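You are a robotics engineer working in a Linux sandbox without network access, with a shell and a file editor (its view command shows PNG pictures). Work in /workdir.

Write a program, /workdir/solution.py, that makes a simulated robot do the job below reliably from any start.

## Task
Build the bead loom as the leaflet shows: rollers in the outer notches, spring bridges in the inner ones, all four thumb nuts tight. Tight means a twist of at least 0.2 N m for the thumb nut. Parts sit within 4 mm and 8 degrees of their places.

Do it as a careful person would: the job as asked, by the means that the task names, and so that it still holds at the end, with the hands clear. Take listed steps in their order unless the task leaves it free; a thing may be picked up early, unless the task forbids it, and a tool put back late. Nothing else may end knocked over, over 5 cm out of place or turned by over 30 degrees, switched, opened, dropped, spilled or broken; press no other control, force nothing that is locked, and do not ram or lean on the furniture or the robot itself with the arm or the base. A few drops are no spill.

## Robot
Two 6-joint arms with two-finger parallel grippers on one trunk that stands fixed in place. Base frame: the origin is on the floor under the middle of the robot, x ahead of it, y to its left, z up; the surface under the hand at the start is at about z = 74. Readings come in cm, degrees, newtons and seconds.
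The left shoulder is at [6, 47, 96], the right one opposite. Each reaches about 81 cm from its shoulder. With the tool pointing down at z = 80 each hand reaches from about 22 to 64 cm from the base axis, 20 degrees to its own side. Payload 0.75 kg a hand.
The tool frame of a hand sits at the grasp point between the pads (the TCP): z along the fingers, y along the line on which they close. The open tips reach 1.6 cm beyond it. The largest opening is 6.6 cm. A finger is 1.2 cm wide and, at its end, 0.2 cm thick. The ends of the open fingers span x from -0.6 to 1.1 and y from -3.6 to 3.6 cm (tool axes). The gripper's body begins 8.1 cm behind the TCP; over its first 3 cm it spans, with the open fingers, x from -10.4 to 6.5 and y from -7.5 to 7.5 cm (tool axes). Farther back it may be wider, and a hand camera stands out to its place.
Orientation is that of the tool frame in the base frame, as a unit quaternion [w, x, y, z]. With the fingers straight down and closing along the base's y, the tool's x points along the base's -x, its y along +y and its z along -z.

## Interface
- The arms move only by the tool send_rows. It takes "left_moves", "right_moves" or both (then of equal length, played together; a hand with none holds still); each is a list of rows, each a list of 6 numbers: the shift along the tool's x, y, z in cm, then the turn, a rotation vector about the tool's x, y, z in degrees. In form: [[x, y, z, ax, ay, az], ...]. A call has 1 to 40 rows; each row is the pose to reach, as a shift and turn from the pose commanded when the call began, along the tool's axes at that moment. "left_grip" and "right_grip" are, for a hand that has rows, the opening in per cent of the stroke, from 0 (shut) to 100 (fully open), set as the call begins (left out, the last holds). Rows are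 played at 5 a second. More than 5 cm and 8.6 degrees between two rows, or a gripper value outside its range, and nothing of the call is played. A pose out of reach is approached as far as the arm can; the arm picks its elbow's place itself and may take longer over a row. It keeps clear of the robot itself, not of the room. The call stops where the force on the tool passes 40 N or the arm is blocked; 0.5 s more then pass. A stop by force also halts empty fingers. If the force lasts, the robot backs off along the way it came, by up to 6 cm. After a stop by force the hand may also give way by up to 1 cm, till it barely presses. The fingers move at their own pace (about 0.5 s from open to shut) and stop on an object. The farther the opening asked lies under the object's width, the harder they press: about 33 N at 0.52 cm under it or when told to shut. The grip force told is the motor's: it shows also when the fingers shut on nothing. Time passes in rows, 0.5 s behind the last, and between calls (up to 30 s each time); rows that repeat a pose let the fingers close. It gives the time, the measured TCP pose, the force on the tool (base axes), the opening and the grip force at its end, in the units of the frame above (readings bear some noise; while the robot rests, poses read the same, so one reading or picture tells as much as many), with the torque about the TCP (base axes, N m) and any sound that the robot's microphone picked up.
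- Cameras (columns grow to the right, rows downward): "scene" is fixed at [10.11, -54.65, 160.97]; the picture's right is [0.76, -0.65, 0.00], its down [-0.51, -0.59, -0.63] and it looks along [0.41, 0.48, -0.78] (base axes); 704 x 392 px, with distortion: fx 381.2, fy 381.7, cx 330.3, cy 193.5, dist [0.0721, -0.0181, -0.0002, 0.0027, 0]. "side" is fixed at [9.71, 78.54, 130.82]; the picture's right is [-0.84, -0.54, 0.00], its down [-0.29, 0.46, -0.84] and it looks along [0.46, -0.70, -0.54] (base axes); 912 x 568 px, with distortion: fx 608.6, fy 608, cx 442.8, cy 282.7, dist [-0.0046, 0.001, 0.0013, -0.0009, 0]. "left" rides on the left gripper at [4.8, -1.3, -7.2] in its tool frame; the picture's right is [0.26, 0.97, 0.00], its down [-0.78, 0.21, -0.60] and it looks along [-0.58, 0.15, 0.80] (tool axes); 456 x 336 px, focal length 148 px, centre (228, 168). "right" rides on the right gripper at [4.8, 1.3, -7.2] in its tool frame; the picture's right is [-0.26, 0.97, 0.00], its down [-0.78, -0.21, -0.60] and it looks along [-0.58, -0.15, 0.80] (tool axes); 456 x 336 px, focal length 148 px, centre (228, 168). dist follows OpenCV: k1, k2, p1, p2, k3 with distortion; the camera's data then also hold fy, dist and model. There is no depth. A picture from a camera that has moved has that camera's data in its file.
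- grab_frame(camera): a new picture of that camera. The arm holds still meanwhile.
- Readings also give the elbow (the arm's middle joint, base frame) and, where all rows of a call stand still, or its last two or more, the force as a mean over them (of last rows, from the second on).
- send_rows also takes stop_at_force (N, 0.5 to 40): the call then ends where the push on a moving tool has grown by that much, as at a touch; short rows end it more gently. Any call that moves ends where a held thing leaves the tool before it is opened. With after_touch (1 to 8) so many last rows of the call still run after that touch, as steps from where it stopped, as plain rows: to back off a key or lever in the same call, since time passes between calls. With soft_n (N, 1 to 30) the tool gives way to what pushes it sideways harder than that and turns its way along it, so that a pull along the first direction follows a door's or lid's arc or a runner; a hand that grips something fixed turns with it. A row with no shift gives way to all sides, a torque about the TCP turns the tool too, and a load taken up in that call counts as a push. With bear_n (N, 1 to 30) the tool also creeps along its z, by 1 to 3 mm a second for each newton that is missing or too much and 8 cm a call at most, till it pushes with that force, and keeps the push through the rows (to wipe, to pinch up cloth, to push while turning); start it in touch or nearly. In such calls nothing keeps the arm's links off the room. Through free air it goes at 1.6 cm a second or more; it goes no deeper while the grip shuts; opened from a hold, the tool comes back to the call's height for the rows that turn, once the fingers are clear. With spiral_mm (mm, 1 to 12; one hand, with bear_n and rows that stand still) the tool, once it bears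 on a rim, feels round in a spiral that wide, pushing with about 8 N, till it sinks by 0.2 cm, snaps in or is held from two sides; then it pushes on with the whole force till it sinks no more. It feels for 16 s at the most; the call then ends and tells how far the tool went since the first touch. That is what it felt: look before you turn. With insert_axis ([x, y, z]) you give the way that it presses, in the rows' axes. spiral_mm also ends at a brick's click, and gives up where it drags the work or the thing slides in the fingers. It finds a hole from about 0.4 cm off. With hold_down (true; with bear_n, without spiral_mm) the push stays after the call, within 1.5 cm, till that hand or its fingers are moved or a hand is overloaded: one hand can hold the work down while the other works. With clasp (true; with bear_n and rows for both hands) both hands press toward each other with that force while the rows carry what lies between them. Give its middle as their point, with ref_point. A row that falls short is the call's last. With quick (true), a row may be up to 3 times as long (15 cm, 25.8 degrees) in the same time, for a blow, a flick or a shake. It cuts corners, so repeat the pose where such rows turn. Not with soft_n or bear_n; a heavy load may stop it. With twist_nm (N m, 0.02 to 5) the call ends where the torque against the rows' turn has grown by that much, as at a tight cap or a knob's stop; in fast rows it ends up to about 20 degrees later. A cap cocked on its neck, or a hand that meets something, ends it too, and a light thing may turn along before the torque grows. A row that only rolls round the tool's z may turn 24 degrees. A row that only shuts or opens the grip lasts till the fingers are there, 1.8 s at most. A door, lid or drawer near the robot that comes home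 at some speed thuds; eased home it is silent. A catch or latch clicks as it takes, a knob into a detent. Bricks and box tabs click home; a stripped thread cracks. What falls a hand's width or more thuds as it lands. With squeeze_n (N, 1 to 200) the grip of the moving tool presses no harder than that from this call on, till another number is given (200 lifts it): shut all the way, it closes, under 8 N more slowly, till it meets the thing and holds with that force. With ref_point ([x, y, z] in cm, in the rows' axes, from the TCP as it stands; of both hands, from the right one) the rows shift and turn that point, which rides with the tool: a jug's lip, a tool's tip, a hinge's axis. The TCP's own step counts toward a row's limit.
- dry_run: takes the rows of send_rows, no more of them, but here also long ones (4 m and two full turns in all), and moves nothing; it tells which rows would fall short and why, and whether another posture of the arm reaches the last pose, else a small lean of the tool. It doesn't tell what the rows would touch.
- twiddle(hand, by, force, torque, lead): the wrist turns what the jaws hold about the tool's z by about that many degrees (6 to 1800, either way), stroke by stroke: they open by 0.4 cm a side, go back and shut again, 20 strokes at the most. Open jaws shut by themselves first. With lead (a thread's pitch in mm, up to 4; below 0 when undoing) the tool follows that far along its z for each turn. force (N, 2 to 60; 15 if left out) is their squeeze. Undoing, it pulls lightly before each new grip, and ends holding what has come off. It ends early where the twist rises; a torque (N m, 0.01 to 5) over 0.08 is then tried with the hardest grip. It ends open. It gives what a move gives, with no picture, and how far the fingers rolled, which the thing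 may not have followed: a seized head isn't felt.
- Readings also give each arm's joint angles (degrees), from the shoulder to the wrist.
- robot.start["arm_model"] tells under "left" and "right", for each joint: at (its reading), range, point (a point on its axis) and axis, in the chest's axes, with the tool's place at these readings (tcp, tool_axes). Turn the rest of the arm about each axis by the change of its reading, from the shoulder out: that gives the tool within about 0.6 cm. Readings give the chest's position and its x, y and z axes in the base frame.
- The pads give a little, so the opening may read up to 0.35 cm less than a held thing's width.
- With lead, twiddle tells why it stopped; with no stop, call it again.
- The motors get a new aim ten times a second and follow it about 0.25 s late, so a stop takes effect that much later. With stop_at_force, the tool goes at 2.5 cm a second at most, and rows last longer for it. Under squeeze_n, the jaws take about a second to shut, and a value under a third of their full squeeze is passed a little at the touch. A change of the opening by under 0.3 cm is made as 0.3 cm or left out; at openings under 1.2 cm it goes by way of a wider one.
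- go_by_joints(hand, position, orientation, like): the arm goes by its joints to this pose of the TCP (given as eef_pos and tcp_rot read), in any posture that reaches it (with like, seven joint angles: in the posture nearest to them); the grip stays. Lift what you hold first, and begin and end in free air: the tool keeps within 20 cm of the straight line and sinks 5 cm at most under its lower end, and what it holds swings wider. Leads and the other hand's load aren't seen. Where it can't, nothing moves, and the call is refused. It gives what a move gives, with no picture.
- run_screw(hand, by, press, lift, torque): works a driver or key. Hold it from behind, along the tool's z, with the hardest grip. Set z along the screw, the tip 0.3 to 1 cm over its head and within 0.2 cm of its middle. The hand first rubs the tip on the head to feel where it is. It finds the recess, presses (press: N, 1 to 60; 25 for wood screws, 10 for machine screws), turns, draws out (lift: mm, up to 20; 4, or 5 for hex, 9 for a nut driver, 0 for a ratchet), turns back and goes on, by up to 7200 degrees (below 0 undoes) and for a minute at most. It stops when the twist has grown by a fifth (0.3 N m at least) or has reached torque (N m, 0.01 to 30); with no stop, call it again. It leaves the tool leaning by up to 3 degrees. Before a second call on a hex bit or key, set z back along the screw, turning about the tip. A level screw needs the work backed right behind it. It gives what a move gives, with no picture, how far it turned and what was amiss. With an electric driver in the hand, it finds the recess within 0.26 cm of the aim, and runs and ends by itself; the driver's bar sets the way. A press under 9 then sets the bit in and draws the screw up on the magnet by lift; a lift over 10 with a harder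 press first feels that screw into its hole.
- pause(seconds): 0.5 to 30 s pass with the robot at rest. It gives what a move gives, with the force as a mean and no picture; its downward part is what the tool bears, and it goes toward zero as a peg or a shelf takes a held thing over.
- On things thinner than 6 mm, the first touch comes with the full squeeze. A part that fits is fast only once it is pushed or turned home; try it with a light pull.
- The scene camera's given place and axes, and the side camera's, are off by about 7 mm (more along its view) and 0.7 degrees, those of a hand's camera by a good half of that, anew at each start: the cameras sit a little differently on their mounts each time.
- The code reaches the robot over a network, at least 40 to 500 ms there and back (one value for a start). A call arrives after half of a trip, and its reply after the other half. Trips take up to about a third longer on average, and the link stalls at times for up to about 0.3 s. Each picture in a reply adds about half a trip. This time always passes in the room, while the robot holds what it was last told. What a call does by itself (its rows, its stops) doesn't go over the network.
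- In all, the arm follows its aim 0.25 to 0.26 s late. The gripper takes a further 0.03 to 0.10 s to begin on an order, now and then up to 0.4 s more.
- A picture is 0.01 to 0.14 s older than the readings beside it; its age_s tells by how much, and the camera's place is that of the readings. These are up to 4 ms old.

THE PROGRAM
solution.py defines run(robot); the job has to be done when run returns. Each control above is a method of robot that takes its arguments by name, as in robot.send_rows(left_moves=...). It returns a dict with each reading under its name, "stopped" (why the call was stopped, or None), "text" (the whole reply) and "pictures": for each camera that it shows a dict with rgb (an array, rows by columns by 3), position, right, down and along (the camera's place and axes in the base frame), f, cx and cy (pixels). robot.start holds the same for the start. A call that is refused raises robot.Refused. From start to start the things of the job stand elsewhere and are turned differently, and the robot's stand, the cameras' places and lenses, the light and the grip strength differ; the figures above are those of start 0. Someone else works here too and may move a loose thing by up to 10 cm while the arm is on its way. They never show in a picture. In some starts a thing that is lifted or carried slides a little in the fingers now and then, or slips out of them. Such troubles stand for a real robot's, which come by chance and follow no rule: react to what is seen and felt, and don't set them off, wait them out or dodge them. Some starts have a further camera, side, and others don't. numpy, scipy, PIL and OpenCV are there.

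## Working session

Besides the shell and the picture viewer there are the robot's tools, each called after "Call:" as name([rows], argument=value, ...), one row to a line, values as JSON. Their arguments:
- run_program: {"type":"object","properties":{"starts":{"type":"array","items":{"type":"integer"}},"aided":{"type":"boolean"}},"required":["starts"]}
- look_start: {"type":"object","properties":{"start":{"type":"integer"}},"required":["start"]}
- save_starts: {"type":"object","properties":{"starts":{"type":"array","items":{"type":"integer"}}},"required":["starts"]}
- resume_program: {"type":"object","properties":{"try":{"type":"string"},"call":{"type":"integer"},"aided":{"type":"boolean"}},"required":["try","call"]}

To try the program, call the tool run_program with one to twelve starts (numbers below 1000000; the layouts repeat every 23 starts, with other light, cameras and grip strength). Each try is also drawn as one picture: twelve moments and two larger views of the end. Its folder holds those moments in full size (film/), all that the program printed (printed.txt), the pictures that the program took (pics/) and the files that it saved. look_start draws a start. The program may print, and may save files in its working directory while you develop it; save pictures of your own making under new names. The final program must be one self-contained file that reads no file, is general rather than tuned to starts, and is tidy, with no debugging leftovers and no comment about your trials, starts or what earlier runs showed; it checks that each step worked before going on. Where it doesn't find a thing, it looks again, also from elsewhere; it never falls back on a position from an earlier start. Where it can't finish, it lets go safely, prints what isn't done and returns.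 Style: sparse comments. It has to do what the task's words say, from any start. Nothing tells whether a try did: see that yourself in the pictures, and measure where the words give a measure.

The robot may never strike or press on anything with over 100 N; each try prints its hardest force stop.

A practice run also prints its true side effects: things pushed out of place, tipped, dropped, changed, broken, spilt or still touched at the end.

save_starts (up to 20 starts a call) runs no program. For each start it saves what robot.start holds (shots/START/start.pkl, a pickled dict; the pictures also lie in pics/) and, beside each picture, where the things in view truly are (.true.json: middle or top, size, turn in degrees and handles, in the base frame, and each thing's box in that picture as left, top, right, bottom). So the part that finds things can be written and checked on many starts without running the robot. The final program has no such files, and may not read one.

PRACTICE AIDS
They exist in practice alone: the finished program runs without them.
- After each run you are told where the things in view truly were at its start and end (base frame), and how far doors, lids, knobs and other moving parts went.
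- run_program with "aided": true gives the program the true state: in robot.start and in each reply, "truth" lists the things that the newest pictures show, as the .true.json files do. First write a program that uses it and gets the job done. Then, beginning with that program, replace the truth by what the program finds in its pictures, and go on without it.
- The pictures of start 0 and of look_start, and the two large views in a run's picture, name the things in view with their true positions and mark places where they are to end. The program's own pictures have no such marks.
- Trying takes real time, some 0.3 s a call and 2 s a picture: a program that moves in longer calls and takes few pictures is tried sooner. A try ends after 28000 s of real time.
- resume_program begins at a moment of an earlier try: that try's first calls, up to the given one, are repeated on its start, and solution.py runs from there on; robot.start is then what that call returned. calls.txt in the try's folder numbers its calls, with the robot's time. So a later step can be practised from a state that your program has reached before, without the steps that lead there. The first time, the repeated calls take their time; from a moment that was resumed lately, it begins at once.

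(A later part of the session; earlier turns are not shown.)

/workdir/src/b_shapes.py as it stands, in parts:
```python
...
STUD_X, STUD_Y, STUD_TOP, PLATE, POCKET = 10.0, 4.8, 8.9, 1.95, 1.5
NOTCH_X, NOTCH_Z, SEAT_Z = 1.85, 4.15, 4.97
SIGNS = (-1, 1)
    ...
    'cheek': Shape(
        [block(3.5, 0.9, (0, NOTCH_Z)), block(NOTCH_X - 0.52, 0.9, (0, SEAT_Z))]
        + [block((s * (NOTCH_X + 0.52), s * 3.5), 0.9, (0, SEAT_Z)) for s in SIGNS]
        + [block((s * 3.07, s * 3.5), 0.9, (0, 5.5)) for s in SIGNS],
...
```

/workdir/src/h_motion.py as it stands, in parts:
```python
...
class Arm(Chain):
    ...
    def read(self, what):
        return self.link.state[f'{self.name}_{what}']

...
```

```bash
cd /workdir && cat src/j_build.py src/k_seat.py exp/e3.py exp/dev.py build.sh tools/resume.py
```

```text
# ---------------------------------------------------------------- the job

STUDS = np.array([(s * STUD_X, t * STUD_Y, 0) for s in SIGNS for t in SIGNS])
BAR_Z = POCKET + SEAT_Z
NUT_Z = BAR_Z + 1.1
# The heights over its seat at which a part may catch on its way down, each with the turn that takes it past.
HURDLES = {'cheek': [(STUD_TOP - POCKET, 0), (PLATE - POCKET, 0)], 'roller': [(1.45, 0), (0.5, 0)],
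           'bridge': [(SEAT_Z - NOTCH_Z, 0)], 'bar': [(STUD_TOP - BAR_Z, 0), (1.6, 6), (0.67, -3)],
           'nut': [(STUD_TOP - NUT_Z, 0)]}
THREAD = 0.63
# heading and length of a shift, and a turn
WIGGLE = [(0, 0, 3), (0, 0, -3), (90, 0.2, 2), (0, 0.25, -2), (270, 0.2, 2), (180, 0.25, -2), (90, 0.1, 0)]


class Seat:
    """A part's place on the base."""

    def __init__(self, kind, x, y, z):
        self.kind, self.part, self.tight = kind, None, False
        self.T = pose((x, y, z), rot(Z * 90 * (y == 0)))


def all_seats():
    return ([Seat('cheek', x, y, POCKET) for x, y, _ in STUDS]
            + [Seat('roller', s * (STUD_X + NOTCH_X), 0, POCKET + NOTCH_Z + 0.39) for s in SIGNS]
            + [Seat('bridge', s * (STUD_X - NOTCH_X), 0, POCKET + NOTCH_Z) for s in SIGNS]
            + [Seat('bar', x, y, BAR_Z) for x, y, _ in STUDS]
            + [Seat('nut', x, y, NUT_Z) for x, y, _ in STUDS])


def on_table(states, P):
    """Points of the base, for each of its states (x, y, yaw)."""
    x, y, yaw = (states[..., i, None] for i in range(3))
    flat = x + 1j * y + np.exp(1j * np.radians(yaw)) * (P[:, 0] + 1j * P[:, 1])
    return np.stack([flat.real, flat.imag, TABLE + P[:, 2] + 0 * x], -1)


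class Job(Worker):
    def __init__(self, robot):
        super().__init__(robot)
        self.seats = all_seats()

    # ---- bringing the base within reach

    def base_state(self):
        return np.r_[self.scene.base.T[:2, 3], rotvec(self.scene.base.T)[2]]

    def base_stretch(self, states):
        P = on_table(states, STUDS + 12 * Z)
        return np.min([arm.stretch(P) for arm in self.arms], 0).max(-1)

    def base_is_placed(self):
        now = self.base_state()
        return self.base_stretch(now) < 57.3 and abs(abs(now[2]) - 90) < 25

    def base_route(self):
        """States of the base that lead to where each arm reaches one end, brushing as little as can be."""
        scene, now = self.scene, self.base_state()
        G = grid(*AREA, TABLE + np.array([0.6, 1.6])).reshape(-1, 3)
        taken = (scene.room(G, scene.base) < 0.1).reshape(len(AREA[0]), -1, 2).any(2)
        field = CELL * (ndimage.distance_transform_edt(~taken) - ndimage.distance_transform_edt(taken))
        rim = scene.base.shape.edges[scene.base.shape.edges[:, 2] == 0][::3]

        def clash(states):
            cells = (on_table(states, rim)[..., :2] - G[0, :2]) / CELL
            room = ndimage.map_coordinates(field, np.moveaxis(cells, -1, 0), order=1, mode='nearest').min(-1)
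            return 2 * np.maximum(1.5 - room, 0) ** 2 + np.maximum(scene.front + 8 - states[..., 0], 0) ** 2

        def path(vias, goal, n):
            t = np.linspace(0, 1, n)[:, None]
            return (1 - t) ** 2 * now + 2 * t * (1 - t) * vias[..., None, :] + t ** 2 * goal

        routes = []
        for yaw in (-270, -90, 90, 270):
            if abs(yaw - now[2]) < 110:
                goals = grid(np.arange(26, 46.0), np.arange(-14, 15.0), yaw + np.arange(-10, 11, 5)).reshape(-1, 3)
                costs = (2 * clash(goals) + np.maximum(self.base_stretch(goals) - 54, 0) ** 2
                         + np.linalg.norm((goals - now) * [0.1, 0.1, 0.01], axis=1) + 0.05 * np.abs(goals[:, 2] - yaw))
                goal = goals[costs.argmin()]
                bends = grid(*[np.arange(-12, 13, 2)] * 2, np.linspace(-0.5, 0.5, 5) * (goal - now)[2]).reshape(-1, 3)
                vias = (now + goal) / 2 + bends
                clashes = clash(path(vias, goal, 16))
                costs = clashes.max(1) + clashes.mean(1) + np.linalg.norm(bends * [0.1, 0.1, 0.01], axis=1)
                n = int(np.linalg.norm((goal - now) * [1.5, 1.5, 0.4]) + np.abs(bends[costs.argmin(), :2]).sum()) + 4
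                routes.append((costs.min() + 0.03 * abs(yaw - now[2]), path(vias[costs.argmin()], goal, n)))
        return min(routes, key=lambda r: r[0])[1]

    def handles(self, arm, route):
        """Ways for an arm to hold a stud along a route: how far it gets, cost, which stud, the tool's poses."""
        base, start, out = self.scene.base, self.scene.base.T, []
        P, need = hand_points(3.2)
        for k, stud in enumerate(STUDS):
            tops = [b.T[2, 3] + (0.9 if b.kind == 'nut' else b.shape.high[2] + 0.4) for b in self.scene.seated()
                    if np.hypot(*(b.T[:3, 3] - stud)[:2]) < 1]
            points = on_table(route, (stud + max(tops + [3.8]) * Z)[None])[:, 0]
            radial = np.degrees(np.arctan2(*(points[len(route) // 2] - arm.shoulder)[1::-1]))
            for swing, lean in itertools.product((-30, 0, 30), (10, 25, 40, 50)):
                R = downward(radial + swing) @ rot(Y * -lean)
                poses = np.array([pose(p - R @ (TIP - 0.01 * lean * Z), R) for p in points])
                strain, reached = arm.strain(poses), 0
                for i in list(range(0, len(route) - 1, 4)) + [len(route) - 1]:
                    base.T = pose([*route[i, :2], TABLE], rot(Z * route[i, 2]))
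                    if np.isinf(strain[i]) or (self.scene.room(apply(poses[i], P)) - need).min() < 0.1:
                        break
                    reached = i
                base.T = start
                if reached:
                    out.append((reached, strain[:reached + 1].max() + 0.1 * abs(lean - 25) + 0.05 * abs(swing), k, poses))
        return out

    def move_base(self):
        """Slides the base with a stud in each hand, or in one where only one arm reaches it."""
        route = self.base_route()
        choices = [self.handles(arm, route) for arm in self.arms]
        best = (np.inf, {})
        for pair in itertools.product(*choices):
            (a_end, a_cost, a_stud, A), (b_end, b_cost, b_stud, B) = pair
            cost = a_cost + b_cost - 0.5 * np.linalg.norm(STUDS[a_stud] - STUDS[b_stud])
            ends = range(min(a_end, b_end), 0, -4) if a_stud != b_stud else ()
            if ends and cost - 100 * ends[0] / len(route) < best[0]:
                clear = [hand_gap(A[i], 3.2, B[i], 3.2) > 1 for i in range(0, ends[0] + 4, 4) if i < len(route)]
                end = ends[0] if all(clear) else 4 * (clear.index(False) - 1)
                if end > 0 and cost - 100 * end / len(route) < best[0]:
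                    best = (cost - 100 * end / len(route), dict(zip(self.arms, (A[:end + 1], B[:end + 1]))))
        if not best[1]:
            singles = [(cost - end, arm, poses[:min(end, 10) + 1]) for arm, options in zip(self.arms, choices)
                       for end, cost, _, poses in options]
            if not singles:
                raise Trouble('no hand gets at the base')
            best = (0, dict([min(singles, key=lambda o: o[0])[1:]]))
        holds, planned = best[1], self.scene.base.T
        for arm, poses in holds.items():
            self.travel(arm, arm.within_reach(shifted(poses[0], 7 * Z - 3 * poses[0][:3, 2])), OPEN)
            self.look(arm)
            shift = apply(self.scene.base.T @ inv(planned), apply(poses[0], TIP)) - apply(poses[0], TIP)
            self.move(arm, arm.within_reach(shifted(poses[0], shift + 6 * Z)), hold=0, grip=3.6)
            self.move(arm, shifted(poses[0], shift), pace=1.5)
            arm.grip(0)
            if arm.read('opening') < 0.25:
                raise Trouble('the fingers did not close on the stud')
        paths = {arm: [arm.reading()] + [arm.wanted(shifted(T, arm.error(poses[0]))) for T in poses[1:]]
                 for arm, poses in holds.items()}
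        self.link.play(paths, free=False)
        for arm in holds:
            arm.grip(arm.read('opening') + 1.6)
        for arm in list(holds)[::-1]:
            arm.rise(7)
            arm.go(arm.home(), grip=OPEN)
        self.survey()

    # ---- choosing what to do next

    def seat_places(self, kind):
        most = 45 if kind in ('roller', 'bridge') else 55
        return [Place(self.scene.base.T @ seat.T @ S, 0, most, seat) for seat in self.seats
                if seat.kind == kind and not seat.part for S in symmetries(kind)]

    def spare_places(self, arm, part):
        """Spots where a part can be put so as to be taken better, by an arm that has a seat left for it."""
        kind, scene = part.kind, self.scene
        open_seats = [apply(scene.base.T, s.T[:3, 3]) for s in self.seats if s.kind == kind and not s.part]
        takers = {min(self.arms, key=lambda a: a.stretch(p)) for p in open_seats}
        spots = scene.free_spots(part.shape.high[0] + 0.3, part)
        if not len(spots):
            return []
        costs = (np.maximum(np.min([a.stretch(spots + 4 * Z) for a in takers], 0) - 52, 0) ** 2
                 + np.maximum(arm.stretch(spots + 4 * Z) - 55, 0) + np.maximum(scene.front + 12 - spots[:, 0], 0)
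                 + 0.05 * np.linalg.norm(spots - part.centre(), axis=1) + 2 * np.maximum(3 - scene.clutter(spots + 9 * Z) / 4, 0))
        places = []
        for _ in range(4):
            spot, cost = spots[costs.argmin()], costs.min()
            costs[np.linalg.norm(spots - spot, axis=1) < 7] += 1000
            for rank, rest in enumerate(STAGES[kind]):
                for yaw in range(0, 360, 30):
                    T = scene.resting(kind, rot(Z * yaw) @ rest, spot)
                    places += [Place(T @ S, 50 + 45 * rank + cost, 55) for S in symmetries(kind)[::3 if kind == 'nut' else 1]]
        return places

    def plan(self, arm, part, enough=50):
        best = best_plan(self.scene, arm, part, self.seat_places(part.kind), self.failures)
        if best[0] > enough:
            best = min(best, best_plan(self.scene, arm, part, self.spare_places(arm, part), self.failures),
                       key=lambda o: o[0])
        return best

    def fit_part(self, kind):
        """Takes the handiest loose part of this kind to a seat, or a step nearer to one."""
        parts = [b for b in self.scene.loose() if b.kind == kind]
        if not parts:
            raise Trouble(f'no loose {kind} is in sight')
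        for enough in (np.inf, 50):
            (cost, g, place), arm, part = min(((self.plan(a, b, enough), a, b) for a in self.arms for b in parts),
                                              key=lambda o: o[0][0])
            if cost <= 50:
                break
        if not g:
            raise Trouble(f'there is no way to take a {kind}')
        self.park(self.other(arm))
        self.inspect(arm, part, part.T @ g.T)
        _, g, place = self.plan(arm, part)
        if not g:
            raise Trouble(f'there is no way to take the {kind}')
        self.take(arm, part, g)
        self.look(arm)
        self.deliver(arm)

    def deliver(self, arm):
        _, _, place = self.plan(arm, arm.held, 70)
        if not place:
            raise Trouble(f'there is nowhere to put the {arm.held.kind}')
        if place.seat:
            self.insert(arm, place.seat, inv(self.scene.base.T) @ place.T)
        else:
            self.set_down(arm, place.T)

    # ---- seating a part

    def misfit(self, part, local):
        """Shift and turn of a part from a place on the base, in the base's axes."""
        return offset(local, inv(self.scene.base.T) @ part.pose(), part.shape.middle)

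    def insert(self, arm, seat, local):
        """Lowers the held part into its seat, hurdle by hurdle; where it catches, it backs up and tries anew."""
        part, kind = arm.held, seat.kind
        hurdles, rest = HURDLES[kind], THREAD * (kind == 'nut')
        middle, (sx, sy, _) = apply(local, part.shape.middle), np.sign(seat.T[:3, 3])
        foot = apply(inv(local), seat.T[:3, 3])

        def at(height, turn=0, shift=0 * Z):
            return self.scene.base.T @ screw(local, np.r_[shift + height * Z, -sx * sy * turn * Z], middle) @ inv(part.T)

        def height():
            return self.misfit(part, local)[2]

        def hover(over, turn, shift):
            self.look(arm)
            arm.settle(at(over, turn, shift), 0.07, apply(part.T, foot), 4)

        def pass_hurdle(level, turn, attempt):
            entry = level == hurdles[0][0]
            shift = 0.08 * sy * Y * (turn != 0) + 0.12 * heading(130 * attempt) * (attempt > 1)
            if entry or attempt:
                self.move(arm, at(level + 0.45, turn, shift), pace=0.5)
                hover(level + 0.35, turn, shift)
            else:
                self.move(arm, at(level + 0.3, turn, shift), pace=1.0, free=False, hold=0)
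            goal = max(level - 0.5, -0.1)
            self.move(arm, at(goal, turn, shift), pace=0.25, free=False)
            if height() > level - 0.27 and entry and sy:
                arm.stay(2, bear_n=6, spiral_mm=4, insert_axis=(-arm.tool()[2, :3]).tolist())
                self.look(arm)
            elif height() > level - 0.27:
                self.move(arm, *[at(goal, turn + t, r * heading(a)) for a, r, t in WIGGLE], at(goal, turn), free=False)
            return height() < level - 0.27

        self.travel(arm, arm.within_reach(at(hurdles[0][0] + 1.6)))
        self.look(arm)
        for _ in range(3):
            for level, turn in hurdles:
                if not any(pass_hurdle(level, turn, attempt) for attempt in range(5)):
                    raise Trouble(f'the {kind} does not go into its seat')
            self.move(arm, at(rest - 0.15), pace=0.25, free=False)
            self.look(arm)
            error = self.misfit(part, local)
            if error[2] < rest + 0.25 and (np.hypot(*error[3:5]) < 4 or kind in ('roller', 'nut')):
                break
            self.move(arm, shifted(arm.tool(), 0.5 * Z), pace=0.5)
            hurdles = [h for h in hurdles if h[0] < 2] or hurdles
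        else:
            raise Trouble(f'the {kind} does not sit down')
        self.release(arm)
        part.on, part.T, seat.part = self.scene.base, shifted(local, rest * Z), part
        arm.rise(3)
        self.travel(arm, arm.within_reach(shifted(arm.tool(), 2 * Z)), OPEN)
        self.check_seat(seat, self.look(arm))

    def check_seat(self, seat, view):
        pass


def tighten(self, seat):
    stud = lambda z: apply(self.scene.base.T, seat.T[:3, 3] * [1, 1, 0] + z * Z)
    arm = min(self.arms, key=lambda a: a.stretch(stud(10)))
    def over(z, roll):
        T = pose(stud(z + 1.6), downward(0))
        T = T @ pose(R=rot(Z * (roll - arm.joints(arm.wanted(T))[5])))
        return T @ pose([-0.08, 0, 0])
    def pr(tag, v=None):
        t=[(t['centre'],t['yaw'],t['tilt']) for t in DEV['truth'] if t['name'] in('thumb nut','loom base') and (t['name']=='loom base' or np.linalg.norm(t['centre']-stud(8.6))<2)]
        say('  ',tag,'nut in tool',apply(inv(arm.tool()),stud(8.4)),'q6 %.1f cmd %.1f'%(arm.read('joint angles')[-1],arm.command[5]),'o',arm.read('opening'),'F',arm.read('wrist_force'),'M',arm.read('wrist_torque'),t if v else '')
    self.park(self.other(arm))
    self.travel(arm, over(11, -150), 3.8)
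    for k in range(14):
        v=self.look(arm)
        arm.settle(over(8.4 + 1.4*(k==0), -150), 0.12, 1.6*Z)
        if k==0: arm.settle(over(8.4, -150), 0.12, 1.6*Z)
        pr('start',v)
        arm.grip(0)
        r = arm.roll(300, 12, 0.1, twist_nm=0.15)
        v=self.look(arm);pr('rolled',v)
        if r['stopped']:
            for i in range(10):
                arm.roll(3,3);arm.stay(2);v=self.look(arm);pr('more',v)
                if abs(arm.read('wrist_torque')[2])>.45: break
            arm.grip(3.6);v=self.look(arm);pr('open',v)
            break
        arm.grip(3.6)
        arm.roll(-300, 24)
    seat.tight=True
    arm.rise(4)
Job.tighten=tighten
def run(robot):
    J=Job(robot)
    if not J.scene: J.survey()
    for i in range(3):
        if J.base_is_placed(): break
        J.move_base()
    troubles=0
    while troubles<4:
        todo=[s for s in J.seats if not s.part]
        loose=[s for s in J.seats if s.kind=='nut' and s.part and not s.tight]
        if sum(s.tight for s in J.seats)==2: break
        try:
            if loose: J.tighten(loose[0])
            else: J.fit_part(todo[0].kind)
        except Trouble as t:
            say('TROUBLE',t);troubles+=1
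            for arm in J.arms:
                if arm.held:
                    c,g,p=best_plan(J.scene,arm,arm.held,J.spare_places(arm,arm.held));J.set_down(arm,p.T)
            J.survey()
    for arm in J.arms: J.park(arm)


# ======== development logging
import pickle, time, traceback
np.set_printoptions(precision=2,suppress=True,linewidth=250)
LOG=[];DEV={'n':0,'truth':[]};OUT=open('dev.txt','w')
NAMES={'loom base':'base','loom cheek':'cheek','warp roller':'roller','spring bridge':'bridge','clamp bar':'bar','thumb nut':'nut'}
def say(*a): print('[%d %.0fs]'%(DEV['n'],DEV['job'].link.state['clock']),*a,file=OUT,flush=True)
def snap(job,view):
    if job.scene is None: return None
    return [(b.kind,b.pose(view).copy(),'held' if isinstance(b.on,Chain) else 'seat' if b.on else '') for b in job.scene.bodies()]
def true_seat(job,part):
    T=DEV['truth'];b=[t for t in T if t['name']=='loom base'];c=[t for t in T if NAMES.get(t['name'])==part.kind]
    if not b or not c: return None
    B=pose([*b[0]['centre'][:2],TABLE],rot(Z*b[0]['yaw']));B=B@pose(R=rot(Z*(180*(B[:3,0]@job.scene.base.T[:3,0]<0))));want=apply(inv(job.scene.base.T),part.centre())
    t=min(c,key=lambda t:np.linalg.norm(apply(inv(B),t['centre'])-want));return apply(inv(B),t['centre'])-want,(t['yaw']-b[0]['yaw']+45)%90-45,t['tilt']
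def _wrap(cls,name):
    def deco(f):
        old=getattr(cls,name);setattr(cls,name,lambda s,*a,**k:f(old,s,*a,**k))
    return deco
@_wrap(Link,'call')
def _(old,s,control,**k):
    r=old(s,control,**k);DEV['n']+=1;DEV['last']=r
    if control=='grab_frame': DEV['truth']=r.get('truth') or []
    extra=' / '.join(l for l in r['text'].split('\n') if not l.startswith(('left','right','chest','clock')))
    if control!='grab_frame' and (r['stopped'] or control!='send_rows' or 'bear_n' in k or 'sound' in extra): say('  >',control,{a:b for a,b in k.items() if 'moves' not in a and 'axis' not in a},'|',extra)
    return r
@_wrap(Worker,'__init__')
def _(old,s,robot): DEV['job']=s;old(s,robot)
@_wrap(Worker,'picture')
def _(old,s,arm):
    v=old(s,arm);r=DEV['last'];p=dict(r['pictures'][arm.name]);p['rgb']=cv2.imencode('.png',p['rgb'])[1].tobytes()
    v.entry=dict(n=DEV['n'],cam=arm.name,pic=p,truth=r.get('truth'),state={k:x for k,x in s.link.state.items() if k not in('pictures','truth','text')});LOG.append(v.entry);return v
def keep(job,v): v.entry.update(tool=v.tool.copy(),mount=v.arm.mount,slack=v.arm.slack.copy(),bodies=snap(job,v))
@_wrap(Worker,'survey')
def _(old,s,*a):
    old(s,*a)
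    for v in s.scene.views:
        if 'tool' not in v.entry: keep(s,v);v.entry['survey']=1
    say('survey',len(s.scene.parts),'base',s.base_state(),'stretch %.1f'%s.base_stretch(s.base_state()),'front',s.scene.front,[t['centre'][:2]+[t['yaw']] for t in DEV['truth'] if 'base' in t['name']],*[a.slack[:6].round(1) for a in s.arms])
@_wrap(Worker,'look')
def _(old,s,arm,*a,**k):
    v=old(s,arm,*a,**k);keep(s,v);DEV['view']=v;return v
@_wrap(Scene,'update')
def _(old,s,v):
    T=s.base.T;ok=old(s,v);f,l=v.support(s.base,s.bodies())
    if not ok or gap(T,s.base.T)[0]>.5 or f<.5*l-10: say('   base',ok,np.round(gap(T,s.base.T),2),'support',round(f),round(l))
    if not ok: keep(DEV['job'],v)
    return ok
@_wrap(Worker,'inspect')
def _(old,s,arm,part,*a):
    T=part.T;DEV.pop('view',0)
    try: return old(s,arm,part,*a)
    finally:
        if 'view' in DEV: keep(s,DEV['view']);say('inspect',part.kind,part.centre(),'up',part.T[2,:3],'moved',np.round(gap(T,part.T),2),'fix',arm.fix)
@_wrap(Worker,'refit_held')
def _(old,s,part,view):
    T=part.T;old(s,part,view);say('  held',offset(T,part.T,part.shape.middle),'support',np.round(view.support(part,[]),0),'open',view.opening)
@_wrap(Worker,'take')
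def _(old,s,arm,part,g):
    say('take',arm.name,part.kind,'tilt %.0f'%tilt(part.T@g.T),'cost',g.cost,'w',g.width,'q',arm.joints(part.T@g.T).round());old(s,arm,part,g)
@_wrap(Worker,'set_down')
def _(old,s,arm,T): say('set_down',T[:3,3],T[2,:3],'tilt %.0f'%tilt(T@inv(arm.held.T)));old(s,arm,T)
@_wrap(Job,'misfit')
def _(old,s,part,local):
    e=old(s,part,local);arm=part.on
    if isinstance(arm,Chain) and DEV.get('mf')!=DEV['n']: DEV['mf']=DEV['n'];say('    misfit',e,'F',arm.read('wrist_force'))
    return e
@_wrap(Job,'check_seat')
def _(old,s,seat,v):
    say('SEATED',seat.kind,seat.T[:2,3],'truth',true_seat(s,seat.part));return old(s,seat,v)
CHECK={}
def checkpoint(J):
    S=J.scene;B=S.bodies()
    CHECK[DEV['n']]=dict(bodies=[(b.kind,b.T,b.on is S.base) for b in B],seats=[(B.index(s.part) if s.part else None,s.tight) for s in J.seats],front=S.front,corner=S.corner,
        field=zlib.compress(np.clip(S.field*4,-120,120).round().astype(np.int8).tobytes()),shape=S.field.shape,arms=[{k:getattr(a,k) for k in('slack','mount','sag','fix','command','lead','lost')} for a in J.arms])
    CHECK[DEV['n']]=pickle.dumps((CHECK[DEV['n']],{k:v for k,v in J.link.state.items() if k in('arm_model','chest position')}));say('checkpoint')
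for _n in('fit_part','tighten','move_base'):
    if hasattr(Job,_n):
        @_wrap(Job,_n)
        def _(old,s,*a):
            if not any(x.held for x in s.arms): checkpoint(s)
            return old(s,*a)
def restore(J):
    c,_=pickle.loads(base64.b85decode(RESUME[1]));DEV['n']=RESUME[0];S=J.scene=Scene.__new__(Scene);B=[Body(k,T) for k,T,_ in c['bodies']];S.base,S.mats,S.parts,S.views=B[0],B[1:3],B[3:],[]
    for b,(_,_,on) in zip(B,c['bodies']): b.on=S.base if on else None
    for s,(i,t) in zip(J.seats,c['seats']): s.part,s.tight=i and B[i],t
    S.front,S.corner,S.field=c['front'],c['corner'],np.frombuffer(zlib.decompress(c['field']),np.int8).reshape(c['shape'])/4
    for a,d in zip(J.arms,c['arms']): vars(a).update(d)
@_wrap(Job,'__init__')
def _(old,s,robot):
    if 'RESUME' in globals():
        for k,v in pickle.loads(base64.b85decode(RESUME[1]))[1].items(): robot.start.setdefault(k,v)
    old(s,robot)
    if 'RESUME' in globals(): restore(s)
_run=run
def run(robot):
    try: _run(robot)
    except Exception: traceback.print_exc(file=OUT);print(traceback.format_exc()[-300:])
    finally: pickle.dump(LOG,open('log.pkl','wb'));pickle.dump(CHECK,open('check.pkl','wb'));OUT.close();print('seated',''.join(s.kind[0] if s.part else '-' for s in DEV['job'].seats),'cpu %.0f'%time.process_time())
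#!/bin/bash
# build.sh [extra files]: solution.py = src + weights + extras
cd /workdir
{ cat src/[a-y]_*.py; printf '\n\n# the segmenter'"'"'s weights\nWEIGHTS = """\n'; fold -w 120 ${NET:-nets/net.txt}; printf '\n"""\n'; for f in "$@"; do cat $f; done; } > solution.py
python3 -c "compile(open('solution.py').read(),'s','exec')" && wc -c solution.py
"""resume.py run n : writes exp/resume.py"""
import pickle,sys,base64
c=pickle.load(open('/workdir/runs/'+sys.argv[1]+'/check.pkl','rb'));n=int(sys.argv[2])
open('/workdir/exp/resume.py','w').write('\nRESUME=(%d,%r)\n'%(n,base64.b85encode(c[n]).decode()))
```

```bash
cd /workdir && ls runs/ | tail -20; grep -n "checkpoint\|SEATED\|TROUBLE" runs/013_start1/dev.txt | cut -c1-170; tail -5 runs/013_start1/printed.txt; ls runs/013_start1; tail -3 runs/013_start1/calls.txt | cut -c1-200
```

```text
007_start0
007_start4
008_start1
008_start5
008_start9
009_start1
009_start5
010_start1
010_start5
011_start1
011_start4
011_start9
012_start1
012_start21
012_start4
012_start9
013_start1
013_start15
013_start21
013_start5
2:[40 70s] checkpoint
4:[96 189s] checkpoint
17:[120 250s] SEATED cheek [-10.    4.8] truth (array([-0.07, -0.02, -0.05]), 0.0, 0)
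18:[120 250s] checkpoint
31:[152 304s] SEATED cheek [-10.   -4.8] truth (array([ 0.03, -0.02, -0.05]), 0.0, 0)
32:[152 304s] checkpoint
42:[178 344s] SEATED cheek [10.   4.8] truth (array([-0.03,  0.02, -0.05]), 1.0, 0)
43:[178 344s] checkpoint
60:[217 414s] SEATED cheek [10.  -4.8] truth (array([-0.01, -0.1 , -0.05]), 0.0, 0)
61:[217 414s] checkpoint
77:[253 465s] SEATED roller [11.85  0.  ] truth (array([-0.03,  0.15, -0.04]), 0.0, 45)
78:[253 465s] checkpoint
88:[278 501s] SEATED roller [-11.85   0.  ] truth (array([ 0.08,  0.16, -0.04]), 0.0, 135)
89:[278 501s] checkpoint
98:[300 532s] SEATED bridge [8.15 0.  ] truth (array([-0.03, -0.13,  0.01]), 0.0, 0)
99:[300 532s] checkpoint
132:[374 630s] SEATED bridge [-8.15  0.  ] truth (array([0.01, 0.23, 0.01]), -1.0, 0)
133:[374 630s] checkpoint
150:[413 685s] SEATED bar [-10.    4.8] truth (array([ 0.01,  0.1 , -0.02]), -1.0, 0)
151:[413 685s] checkpoint
162:[443 728s] SEATED bar [-10.   -4.8] truth (array([ 0.02,  0.08, -0.02]), 0.0, 0)
163:[443 728s] checkpoint
164:[443 728s] TROUBLE no loose bar is in sight
166:[483 796s] checkpoint
180:[516 853s] SEATED bar [10.  -4.8] truth (array([-0.03,  0.  , -0.02]), 0.0, 0)
181:[516 853s] checkpoint
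187:[534 897s] checkpoint
189:[539 907s] TROUBLE the bar does not look as it should
191:[579 976s] checkpoint
192:[579 976s] TROUBLE no loose bar is in sight
194:[617 1048s] checkpoint
195:[617 1048s] TROUBLE no loose bar is in sight
seated ccccrrbbbbb----- cpu 94
calls.txt
check.pkl
dev.txt
film
film.png
log.pkl
pics
printed.txt
solution.py
653 1117.0 s send_rows
654 1117.2 s grab_frame
655 1119.8 s send_rows
```

```bash
cd /workdir && python3 - <<'E'
import re
p='src/b_shapes.py';s=open(p).read()
s=s.replace("NOTCH_X, NOTCH_Z, SEAT_Z = 1.85, 4.15, 4.97","NOTCH_X, NOTCH_Z, SEAT_Z = 1.9, 4.12, 4.97").replace("NOTCH_X - 0.52","NOTCH_X - 0.48").replace("NOTCH_X + 0.52","NOTCH_X + 0.48")
open(p,'w').write(s)
p='exp/e3.py';s=open(p).read()
s=s.replace("    troubles=0\n","    troubles=0\n    if 'RESUME' in globals(): J.seats=[s for s in J.seats if not (s.kind in('bar','nut') and s.T[0,3]>0 and s.T[1,3]>0)]\n")
open(p,'w').write(s)
E
python3 tools/resume.py 013_start1 516 && ./build.sh exp/e3.py exp/resume.py exp/dev.py
```

```text
274721 solution.py
```

Call:
resume_program(try="013_start1", call=516, aided=true)

```text
start 1: the program ran to its end; ended at 1208 s after 241 calls; force stops 0; side effects: none; picture: runs/014_start1/film.png
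truly, at the start (base frame, cm): loom base middle [48.4, 4.8, 78.4], turned -161.0 degrees; warp roller middle [42.4, 60.1, 75.1], turned -115.0 degrees; spring bridge middle [44.5, 40.0, 76.3], turned -90.0 degrees; loom cheek middle [57.0, 32.3, 77.5], turned -90.0 degrees; clamp bar middle [52.8, 34.4, 75.3], turned -68.0 degrees; loom cheek middle [56.9, 44.7, 77.5], turned -45.0 degrees; clamp bar middle [44.7, 32.9, 75.3], turned -117.0 degrees; warp roller middle [47.4, -33.4, 75.1], turned 101.0 degrees; spring bridge middle [44.5, -23.0, 76.3], turned -90.0 degrees; loom cheek middle [57.0, -15.3, 77.5], turned -90.0 degrees; clamp bar middle [51.7, -17.1, 75.3], turned 73.0 degrees; loom cheek middle [57.0, -25.7, 77.5], turned -90.0 degrees; clamp bar middle [45.6, -10.5, 75.3], turned -7.0 degrees; thumb nut middle [28.7, 25.7, 74.7], turned 138.0 degrees; thumb nut middle [38.0, 32.7, 75.5], turned -124.0 degrees; thumb nut middle [35.6, -22.6, 74.8], turned 95.0 degrees
truly, at the end (base frame, cm): loom base middle [31.5, 5.4, 78.4], turned -101.0 degrees; warp roller middle [33.6, 17.0, 80.0], turned -101.0 degrees; spring bridge middle [32.9, 13.4, 81.1], turned -101.0 degrees; loom cheek middle [28.6, 16.0, 78.2], turned -101.0 degrees; clamp bar middle [24.9, -3.6, 81.0], turned -99.0 degrees; loom cheek middle [24.9, -3.5, 78.2], turned -101.0 degrees; clamp bar middle [38.1, 14.3, 81.0], turned 79.0 degrees; warp roller middle [29.4, -6.2, 80.0], turned 79.0 degrees; spring bridge middle [29.9, -2.6, 81.1], turned -101.0 degrees; loom cheek middle [38.1, 14.2, 78.2], turned -101.0 degrees; clamp bar middle [34.4, -5.3, 81.0], turned 82.0 degrees; loom cheek middle [34.3, -5.3, 78.2], turned -101.0 degrees; clamp bar middle [45.6, -10.5, 75.3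], turned -7.0 degrees; thumb nut middle [38.1, 14.3, 82.3], turned 84.0 degrees; thumb nut middle [38.0, 32.7, 75.5], turned -124.0 degrees; thumb nut middle [35.6, -22.6, 74.8], turned 95.0 degrees
seated ccccrrbbbbb-nn cpu 17
```

```bash
cd /workdir; cut -c1-260 runs/014_start1/dev.txt
```

```text
[516 853s] checkpoint
[519 861s]    base True [0.55 0.36] support 11 17
[519 861s] inspect nut [ 39.24 -27.65  75.5 ] up [0. 0. 1.] moved [0.1  0.72] fix [-0.01  0.03  0.01  0.22  0.15  0.09]
[519 861s] take right nut tilt 0 cost 0.0 w 2.54 q [ 30. -51. 101.   0.  40.   0.]
[526 868s]   held [-0.02 -0.   -0.02 -0.22  4.35  0.02] support [49. 56.] open 2.5
[528 874s]   held [ 0.02  0.01 -0.04 -0.54  0.74  0.05] support [43. 54.] open 2.5
[530 875s]   held [ 0.02  0.   -0.02 -0.26  0.15  0.02] support [46. 55.] open 2.5
[533 880s]     misfit [ 0.25 -0.05  1.34 -0.11 -0.52 -0.02] F [-0.8, -0.7, 8.9]
[534 883s]   > send_rows {'bear_n': 6, 'spiral_mm': 4} | the right tool went since the first touch: [-0.1, -0.18, -0.64] / stopped in row 2 (right hand): it sank and bears again, or is held from two sides; the commanded pose is now the measured one
[535 883s]   held [ 0.07 -0.02  0.01  0.23 -3.96 -0.01] support [41. 56.] open 2.48
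[535 883s]     misfit [-0.07  0.02  0.68 -1.3  -3.48 -0.02] F [-1.0, -1.3, 3.8]
[537 884s]   held [ 0.02 -0.01 -0.05 -0.23 -2.66 -0.  ] support [44. 58.] open 2.48
[537 884s]     misfit [-0.1   0.01  0.73 -0.46 -2.71  0.03] F [-3.1, -8.3, 6.8]
[541 889s] SEATED nut [-10.    4.8] truth (array([-17.58, -11.6 ,  -8.1 ]), 14.0, 7)
[541 889s] checkpoint
[547 900s]    start nut in tool [-0.04 -0.02  1.55] q6 -150.2 cmd -148.7 o 3.78 F [0.0, 0.1, 2.8] M [-0.13, -0.01, 0.0] [([33.2, 5.7, 78.4], -99.0, 0)]
[550 907s]    rolled nut in tool [-0.04 -0.02  1.49] q6 149.8 cmd 151.3 o 2.48 F [1.0, 3.6, -0.4] M [-0.13, 0.2, -0.02] [([33.2, 5.7, 78.4], -99.0, 0)]
[554 913s]    start nut in tool [0.14 0.05 1.43] q6 -149.5 cmd -148.8 o 3.58 F [2.5, 6.7, -1.9] M [-0.09, 0.11, -0.03] [([33.2, 5.7, 78.4], -99.0, 0)]
[557 920s]    rolled nut in tool [ 0.21 -0.01  1.35] q6 149.6 cmd 151.2 o 2.44 F [-1.2, -2.2, 0.5] M [0.16, -0.01, 0.06] [([32.8, 5.6, 78.4], -100.0, 0)]
[561 926s]    start nut in tool [ 0.13 -0.03  1.51] q6 -149.6 cmd -148.9 o 3.62 F [1.2, 1.1, -2.9] M [0.13, -0.09, 0.06] [([32.7, 5.6, 78.4], -100.0, 0)]
[564 933s]    rolled nut in tool [ 0.1  -0.04  1.52] q6 149.5 cmd 151.1 o 2.44 F [0.1, 0.7, -0.8] M [-0.02, -0.03, 0.04] [([32.5, 5.6, 78.5], -101.0, 0)]
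[568 939s]    start nut in tool [ 0.05 -0.04  1.6 ] q6 -149.6 cmd -149.0 o 3.62 F [2.5, 7.0, -2.4] M [-0.08, -0.03, -0.01] [([32.5, 5.6, 78.4], -101.0, 0)]
[571 946s]    rolled nut in tool [ 0.12 -0.01  1.58] q6 149.4 cmd 151.0 o 2.44 F [0.6, 1.8, 0.0] M [0.07, -0.01, 0.02] [([32.2, 5.4, 78.5], -101.0, 0)]
[575 952s]    start nut in tool [ 0.08 -0.    1.59] q6 -149.7 cmd -149.1 o 3.62 F [2.7, 5.5, -1.9] M [-0.1, 0.05, 0.01] [([32.2, 5.4, 78.4], -101.0, 0)]
[578 959s]    rolled nut in tool [ 0.08 -0.07  1.49] q6 149.6 cmd 150.9 o 2.42 F [0.3, 1.0, 0.6] M [0.2, -0.21, 0.03] [([32.1, 5.3, 78.5], -101.0, 0)]
[582 965s]    start nut in tool [ 0.14 -0.01  1.57] q6 -149.8 cmd -149.1 o 3.62 F [2.5, 5.9, -2.2] M [-0.11, 0.06, -0.08] [([32.1, 5.3, 78.4], -101.0, 0)]
[585 972s]    rolled nut in tool [ 0.12 -0.04  1.51] q6 149.6 cmd 150.9 o 2.44 F [-0.2, 0.5, 0.5] M [0.11, -0.12, 0.01] [([31.8, 5.2, 78.5], -102.0, 0)]
[589 978s]    start nut in tool [0.1  0.01 1.66] q6 -149.9 cmd -149.1 o 3.62 F [-1.2, -1.3, -2.2] M [0.16, -0.07, 0.03] [([31.8, 5.2, 78.4], -102.0, 0)]
[592 985s]    rolled nut in tool [ 0.06 -0.1   1.63] q6 149.5 cmd 150.9 o 2.42 F [-1.3, -1.0, -1.2] M [-0.13, 0.04, 0.04] [([31.8, 5.1, 78.5], -102.0, 0)]
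[597 992s]    start nut in tool [ 0.05 -0.02  1.62] q6 -149.9 cmd -148.8 o 3.62 F [2.0, 4.3, -1.9] M [0.13, -0.02, -0.01] [([31.8, 5.1, 78.4], -102.0, 0)]
[599 997s]   > send_rows {'twist_nm': 0.15} | stopped in row 12 (right hand): the torque grew by the amount asked; the commanded pose is now the measured one
[600 997s]    rolled nut in tool [-0.06 -0.03  1.58] q6 -32.6 cmd -31.6 o 2.42 F [-0.6, -0.7, -0.3] M [-0.01, -0.06, -0.24] [([31.8, 5.0, 78.4], -102.0, 0)]
[603 999s]    more nut in tool [-0.08 -0.03  1.58] q6 -32.5 cmd -28.6 o 2.42 F [-0.8, -1.8, -0.3] M [0.12, 0.04, 0.14] [([31.8, 5.0, 78.4], -102.0, 0)]
[606 1002s]    more nut in tool [-0.07 -0.03  1.56] q6 -30.3 cmd -25.6 o 2.42 F [0.5, 0.1, 0.8] M [-0.13, -0.06, 0.2] [([31.8, 5.0, 78.4], -102.0, 0)]
[609 1004s]    more nut in tool [-0.08 -0.02  1.55] q6 -27.8 cmd -22.6 o 2.42 F [0.9, 0.0, 0.2] M [-0.08, 0.0, 0.35] [([31.8, 5.0, 78.4], -102.0, 0)]
[612 1007s]    more nut in tool [-0.08 -0.03  1.56] q6 -25.3 cmd -19.6 o 2.44 F [0.1, -3.9, 1.2] M [0.02, -0.16, 0.38] [([31.8, 5.0, 78.4], -102.0, 0)]
[615 1010s]    more nut in tool [-0.12 -0.02  1.52] q6 -22.1 cmd -16.6 o 2.44 F [-0.3, -2.1, 5.2] M [-0.1, 0.04, 0.35] [([31.8, 5.0, 78.4], -102.0, 0)]
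[618 1012s]    more nut in tool [-0.17 -0.01  1.52] q6 -18.9 cmd -13.6 o 2.44 F [-0.3, -3.9, 3.2] M [0.01, 0.05, 0.38] [([31.8, 5.0, 78.4], -102.0, 0)]
[621 1015s]    more nut in tool [-0.21 -0.03  1.51] q6 -15.8 cmd -10.6 o 2.46 F [-0.8, -3.3, 7.5] M [0.05, 0.0, 0.36] [([31.8, 5.0, 78.4], -102.0, 0)]
[624 1018s]    more nut in tool [-0.27 -0.03  1.51] q6 -12.5 cmd -7.6 o 2.46 F [-2.2, -4.8, 3.8] M [0.03, -0.08, 0.31] [([31.8, 5.0, 78.4], -102.0, 0)]
[627 1020s]    more nut in tool [-0.35 -0.03  1.51] q6 -8.5 cmd -4.6 o 2.44 F [-2.2, -4.3, -1.0] M [-0.09, -0.07, 0.1] [([31.8, 5.1, 78.4], -102.0, 0)]
[630 1023s]    more nut in tool [-0.41 -0.02  1.5 ] q6 -5.6 cmd -1.6 o 2.4 F [-2.6, -5.4, 3.4] M [0.04, -0.03, 0.15] [([31.8, 5.1, 78.4], -102.0, 0)]
[632 1025s]    open nut in tool [-0.33  0.03  1.51] q6 -4.9 cmd -1.6 o 3.6 F [-0.3, -0.1, 0.0] M [-0.12, 0.02, 0.0] [([31.8, 5.2, 78.4], -102.0, 0)]
[633 1027s] checkpoint
[638 1036s] inspect nut [29.09 25.86 74.68] up [ 0. -0.  1.] moved [0.06 0.26] fix [ 0.04 -0.07  0.07 -0.09 -0.12 -0.28]
[638 1036s] take left nut tilt 0 cost 0.0 w 2.54 q [-42. -58. 118.  -0.  30.  -0.]
[644 1043s]   held [ 0.02  0.   -0.15 -0.17  2.01  0.  ] support [47. 57.] open 2.48
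[646 1048s]   held [ 0.02  0.    0.01 -0.13  1.    0.01] support [47. 56.] open 2.48
[648 1049s]   held [ 0.02  0.   -0.03 -0.22  0.5   0.01] support [49. 57.] open 2.48
[653 1055s]     misfit [ 0.06  0.07  0.86  0.4  -0.14  0.07] F [-0.7, 0.5, 1.2]
[655 1057s]   held [ 0.01 -0.01 -0.02 -0.22  3.05  0.02] support [49. 55.] open 2.48
[655 1057s]     misfit [ 0.06  0.04  0.73  0.82 -3.17 -0.08] F [-1.3, 1.1, 7.0]
[659 1062s] SEATED nut [10.  -4.8] truth (array([-0.  ,  0.08,  0.  ]), 15.0, 0)
[659 1062s] checkpoint
[664 1074s]    start nut in tool [-0.03  0.    1.76] q6 150.4 cmd -151.0 o 3.8 F [-1.1, 0.6, 4.1] M [0.11, 0.16, -0.09] [([31.8, 5.2, 78.4], -102.0, 0), ([38.5, 14.0, 82.9], 93.0, 0)]
[667 1081s]    rolled nut in tool [-0.07 -0.04  1.75] q6 -149.2 cmd 149.0 o 2.42 F [0.2, -0.9, 1.1] M [0.05, 0.15, 0.01] [([31.8, 5.2, 78.4], -102.0, 0), ([38.5, 14.0, 82.8], 153.0, 0)]
[672 1088s]    start nut in tool [0.12 0.06 1.56] q6 149.9 cmd -150.9 o 3.6 F [2.6, -1.8, -0.1] M [0.12, 0.09, 0.0] [([31.8, 5.2, 78.4], -102.0, 0), ([38.5, 14.0, 82.8], 153.0, 0)]
[675 1095s]    rolled nut in tool [ 0.07 -0.02  1.48] q6 -149.3 cmd 149.1 o 2.44 F [1.1, -1.2, 0.5] M [0.15, 0.1, 0.04] [([31.7, 5.2, 78.5], -102.0, 0), ([38.5, 14.0, 82.7], -147.0, 0)]
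[681 1103s]    start nut in tool [ 0.08 -0.11  1.57] q6 150.2 cmd -150.8 o 3.62 F [3.7, -3.6, -2.0] M [0.11, 0.07, -0.05] [([31.8, 5.2, 78.4], -102.0, 0), ([38.5, 14.0, 82.7], -147.0, 0)]
[684 1110s]    rolled nut in tool [-0.    0.03  1.49] q6 -149.2 cmd 149.2 o 2.42 F [2.3, -3.9, 0.3] M [0.21, 0.17, 0.08] [([31.7, 5.3, 78.4], -101.0, 0), ([38.3, 14.1, 82.6], -87.0, 0)]
[690 1118s]    start nut in tool [0.01 0.03 1.7 ] q6 150.1 cmd -151.0 o 3.62 F [3.9, -3.3, -2.1] M [-0.02, -0.03, 0.02] [([31.7, 5.3, 78.4], -101.0, 0), ([38.3, 14.1, 82.6], -88.0, 0)]
[693 1124s]    rolled nut in tool [-0.04  0.04  1.56] q6 -149.4 cmd 149.0 o 2.42 F [1.3, -1.5, 0.3] M [0.07, -0.17, 0.05] [([31.6, 5.3, 78.4], -101.0, 0), ([38.2, 14.2, 82.6], -27.0, 0)]
[698 1131s]    start nut in tool [ 0.03 -0.07  1.61] q6 150.0 cmd -151.1 o 3.6 F [3.6, -2.9, -0.8] M [0.05, 0.12, 0.02] [([31.6, 5.3, 78.4], -101.0, 0), ([38.2, 14.2, 82.6], -27.0, 0)]
[701 1138s]    rolled nut in tool [-0.05  0.03  1.46] q6 -149.3 cmd 148.9 o 2.42 F [-0.8, -1.4, 0.0] M [0.09, -0.06, 0.01] [([31.5, 5.3, 78.5], -101.0, 0), ([38.0, 14.3, 82.5], 33.0, 0)]
[705 1144s]    start nut in tool [ 0.01 -0.    1.65] q6 150.2 cmd -151.2 o 3.62 F [-4.0, 2.6, 0.3] M [-0.07, -0.1, 0.03] [([31.5, 5.3, 78.4], -101.0, 0), ([38.0, 14.3, 82.5], 33.0, 0)]
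[708 1152s]    rolled nut in tool [-0.12  0.04  1.48] q6 -149.0 cmd 148.8 o 2.42 F [-0.8, -0.5, 0.0] M [0.17, 0.03, 0.08] [([31.5, 5.3, 78.4], -101.0, 0), ([38.1, 14.3, 82.4], 93.0, 0)]
[712 1158s]    start nut in tool [ 0.07 -0.    1.56] q6 150.2 cmd -151.1 o 3.6 F [-1.0, 1.3, -0.2] M [-0.1, -0.1, -0.01] [([31.5, 5.3, 78.4], -101.0, 0), ([38.1, 14.3, 82.4], 93.0, 0)]
[715 1165s]    rolled nut in tool [-0.03  0.02  1.38] q6 -149.2 cmd 148.9 o 2.42 F [-0.7, 0.1, -0.5] M [0.04, -0.17, 0.02] [([31.5, 5.3, 78.4], -101.0, 0), ([38.1, 14.3, 82.3], 153.0, 0)]
[719 1171s]    start nut in tool [ 0.12 -0.03  1.62] q6 150.1 cmd -151.1 o 3.6 F [4.3, -4.7, -2.0] M [0.06, 0.0, -0.06] [([31.5, 5.3, 78.4], -101.0, 0), ([38.1, 14.3, 82.3], 152.0, 0)]
[721 1174s]   > send_rows {'twist_nm': 0.15} | stopped in row 7 (left hand): the torque grew by the amount asked; the commanded pose is now the measured one
[722 1174s]    rolled nut in tool [0.08 0.05 1.43] q6 88.7 cmd -89.5 o 2.44 F [-1.2, 1.4, -0.4] M [-0.15, -0.09, -0.28] [([31.5, 5.4, 78.4], -101.0, 0), ([38.0, 14.3, 82.3], 88.0, 0)]
[725 1176s]    more nut in tool [0.06 0.07 1.45] q6 88.8 cmd -86.5 o 2.42 F [-1.0, 1.6, -0.4] M [-0.07, -0.15, 0.11] [([31.5, 5.4, 78.4], -101.0, 0), ([38.0, 14.3, 82.3], 88.0, 0)]
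[728 1179s]    more nut in tool [0.13 0.09 1.44] q6 86.3 cmd -83.5 o 2.42 F [-0.7, 0.5, 0.3] M [-0.07, -0.16, 0.23] [([31.5, 5.4, 78.4], -101.0, 0), ([38.0, 14.3, 82.3], 88.0, 0)]
[731 1182s]    more nut in tool [0.06 0.05 1.44] q6 83.9 cmd -80.5 o 2.42 F [-0.8, 0.3, -0.2] M [-0.03, -0.11, 0.29] [([31.5, 5.4, 78.4], -101.0, 0), ([38.0, 14.3, 82.3], 87.0, 0)]
[734 1184s]    more nut in tool [0.03 0.08 1.46] q6 80.9 cmd -77.5 o 2.44 F [-1.9, 1.6, 0.3] M [-0.07, -0.15, 0.34] [([31.5, 5.4, 78.4], -101.0, 0), ([38.0, 14.3, 82.3], 87.0, 0)]
[737 1187s]    more nut in tool [-0.    0.06  1.43] q6 78.0 cmd -74.5 o 2.44 F [-1.8, 1.4, 0.3] M [-0.29, -0.23, 0.31] [([31.5, 5.4, 78.4], -101.0, 0), ([38.0, 14.3, 82.3], 86.0, 0)]
[740 1189s]    more nut in tool [-0.09  0.03  1.44] q6 74.9 cmd -71.5 o 2.46 F [-2.3, 0.5, -0.5] M [-0.12, -0.08, 0.31] [([31.5, 5.4, 78.4], -101.0, 0), ([38.0, 14.3, 82.3], 85.0, 0)]
[743 1192s]    more nut in tool [-0.13  0.05  1.43] q6 71.5 cmd -68.5 o 2.46 F [-2.9, 1.7, 1.4] M [-0.25, -0.12, 0.26] [([31.5, 5.4, 78.4], -101.0, 0), ([38.0, 14.3, 82.3], 85.0, 0)]
[746 1195s]    more nut in tool [-0.21  0.02  1.42] q6 67.1 cmd -65.5 o 2.44 F [-1.3, 0.1, 7.0] M [-0.01, 0.08, 0.1] [([31.5, 5.4, 78.4], -101.0, 0), ([38.0, 14.3, 82.3], 85.0, 0)]
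[749 1197s]    more nut in tool [-0.3  -0.02  1.42] q6 64.4 cmd -62.5 o 2.42 F [-2.7, 1.7, 4.0] M [-0.04, -0.02, 0.13] [([31.5, 5.4, 78.4], -101.0, 0), ([38.0, 14.3, 82.3], 85.0, 0)]
[752 1200s]    more nut in tool [-0.36 -0.04  1.41] q6 61.7 cmd -59.5 o 2.4 F [-3.9, 0.6, 3.4] M [-0.05, 0.0, 0.21] [([31.5, 5.4, 78.4], -101.0, 0), ([38.1, 14.3, 82.3], 84.0, 0)]
[754 1202s]    open nut in tool [-0.4  -0.01  1.41] q6 61.7 cmd -59.5 o 3.6 F [-1.8, 1.3, -0.2] M [-0.1, -0.13, 0.0] [([31.5, 5.4, 78.4], -101.0, 0), ([38.1, 14.3, 82.3], 84.0, 0)]
```

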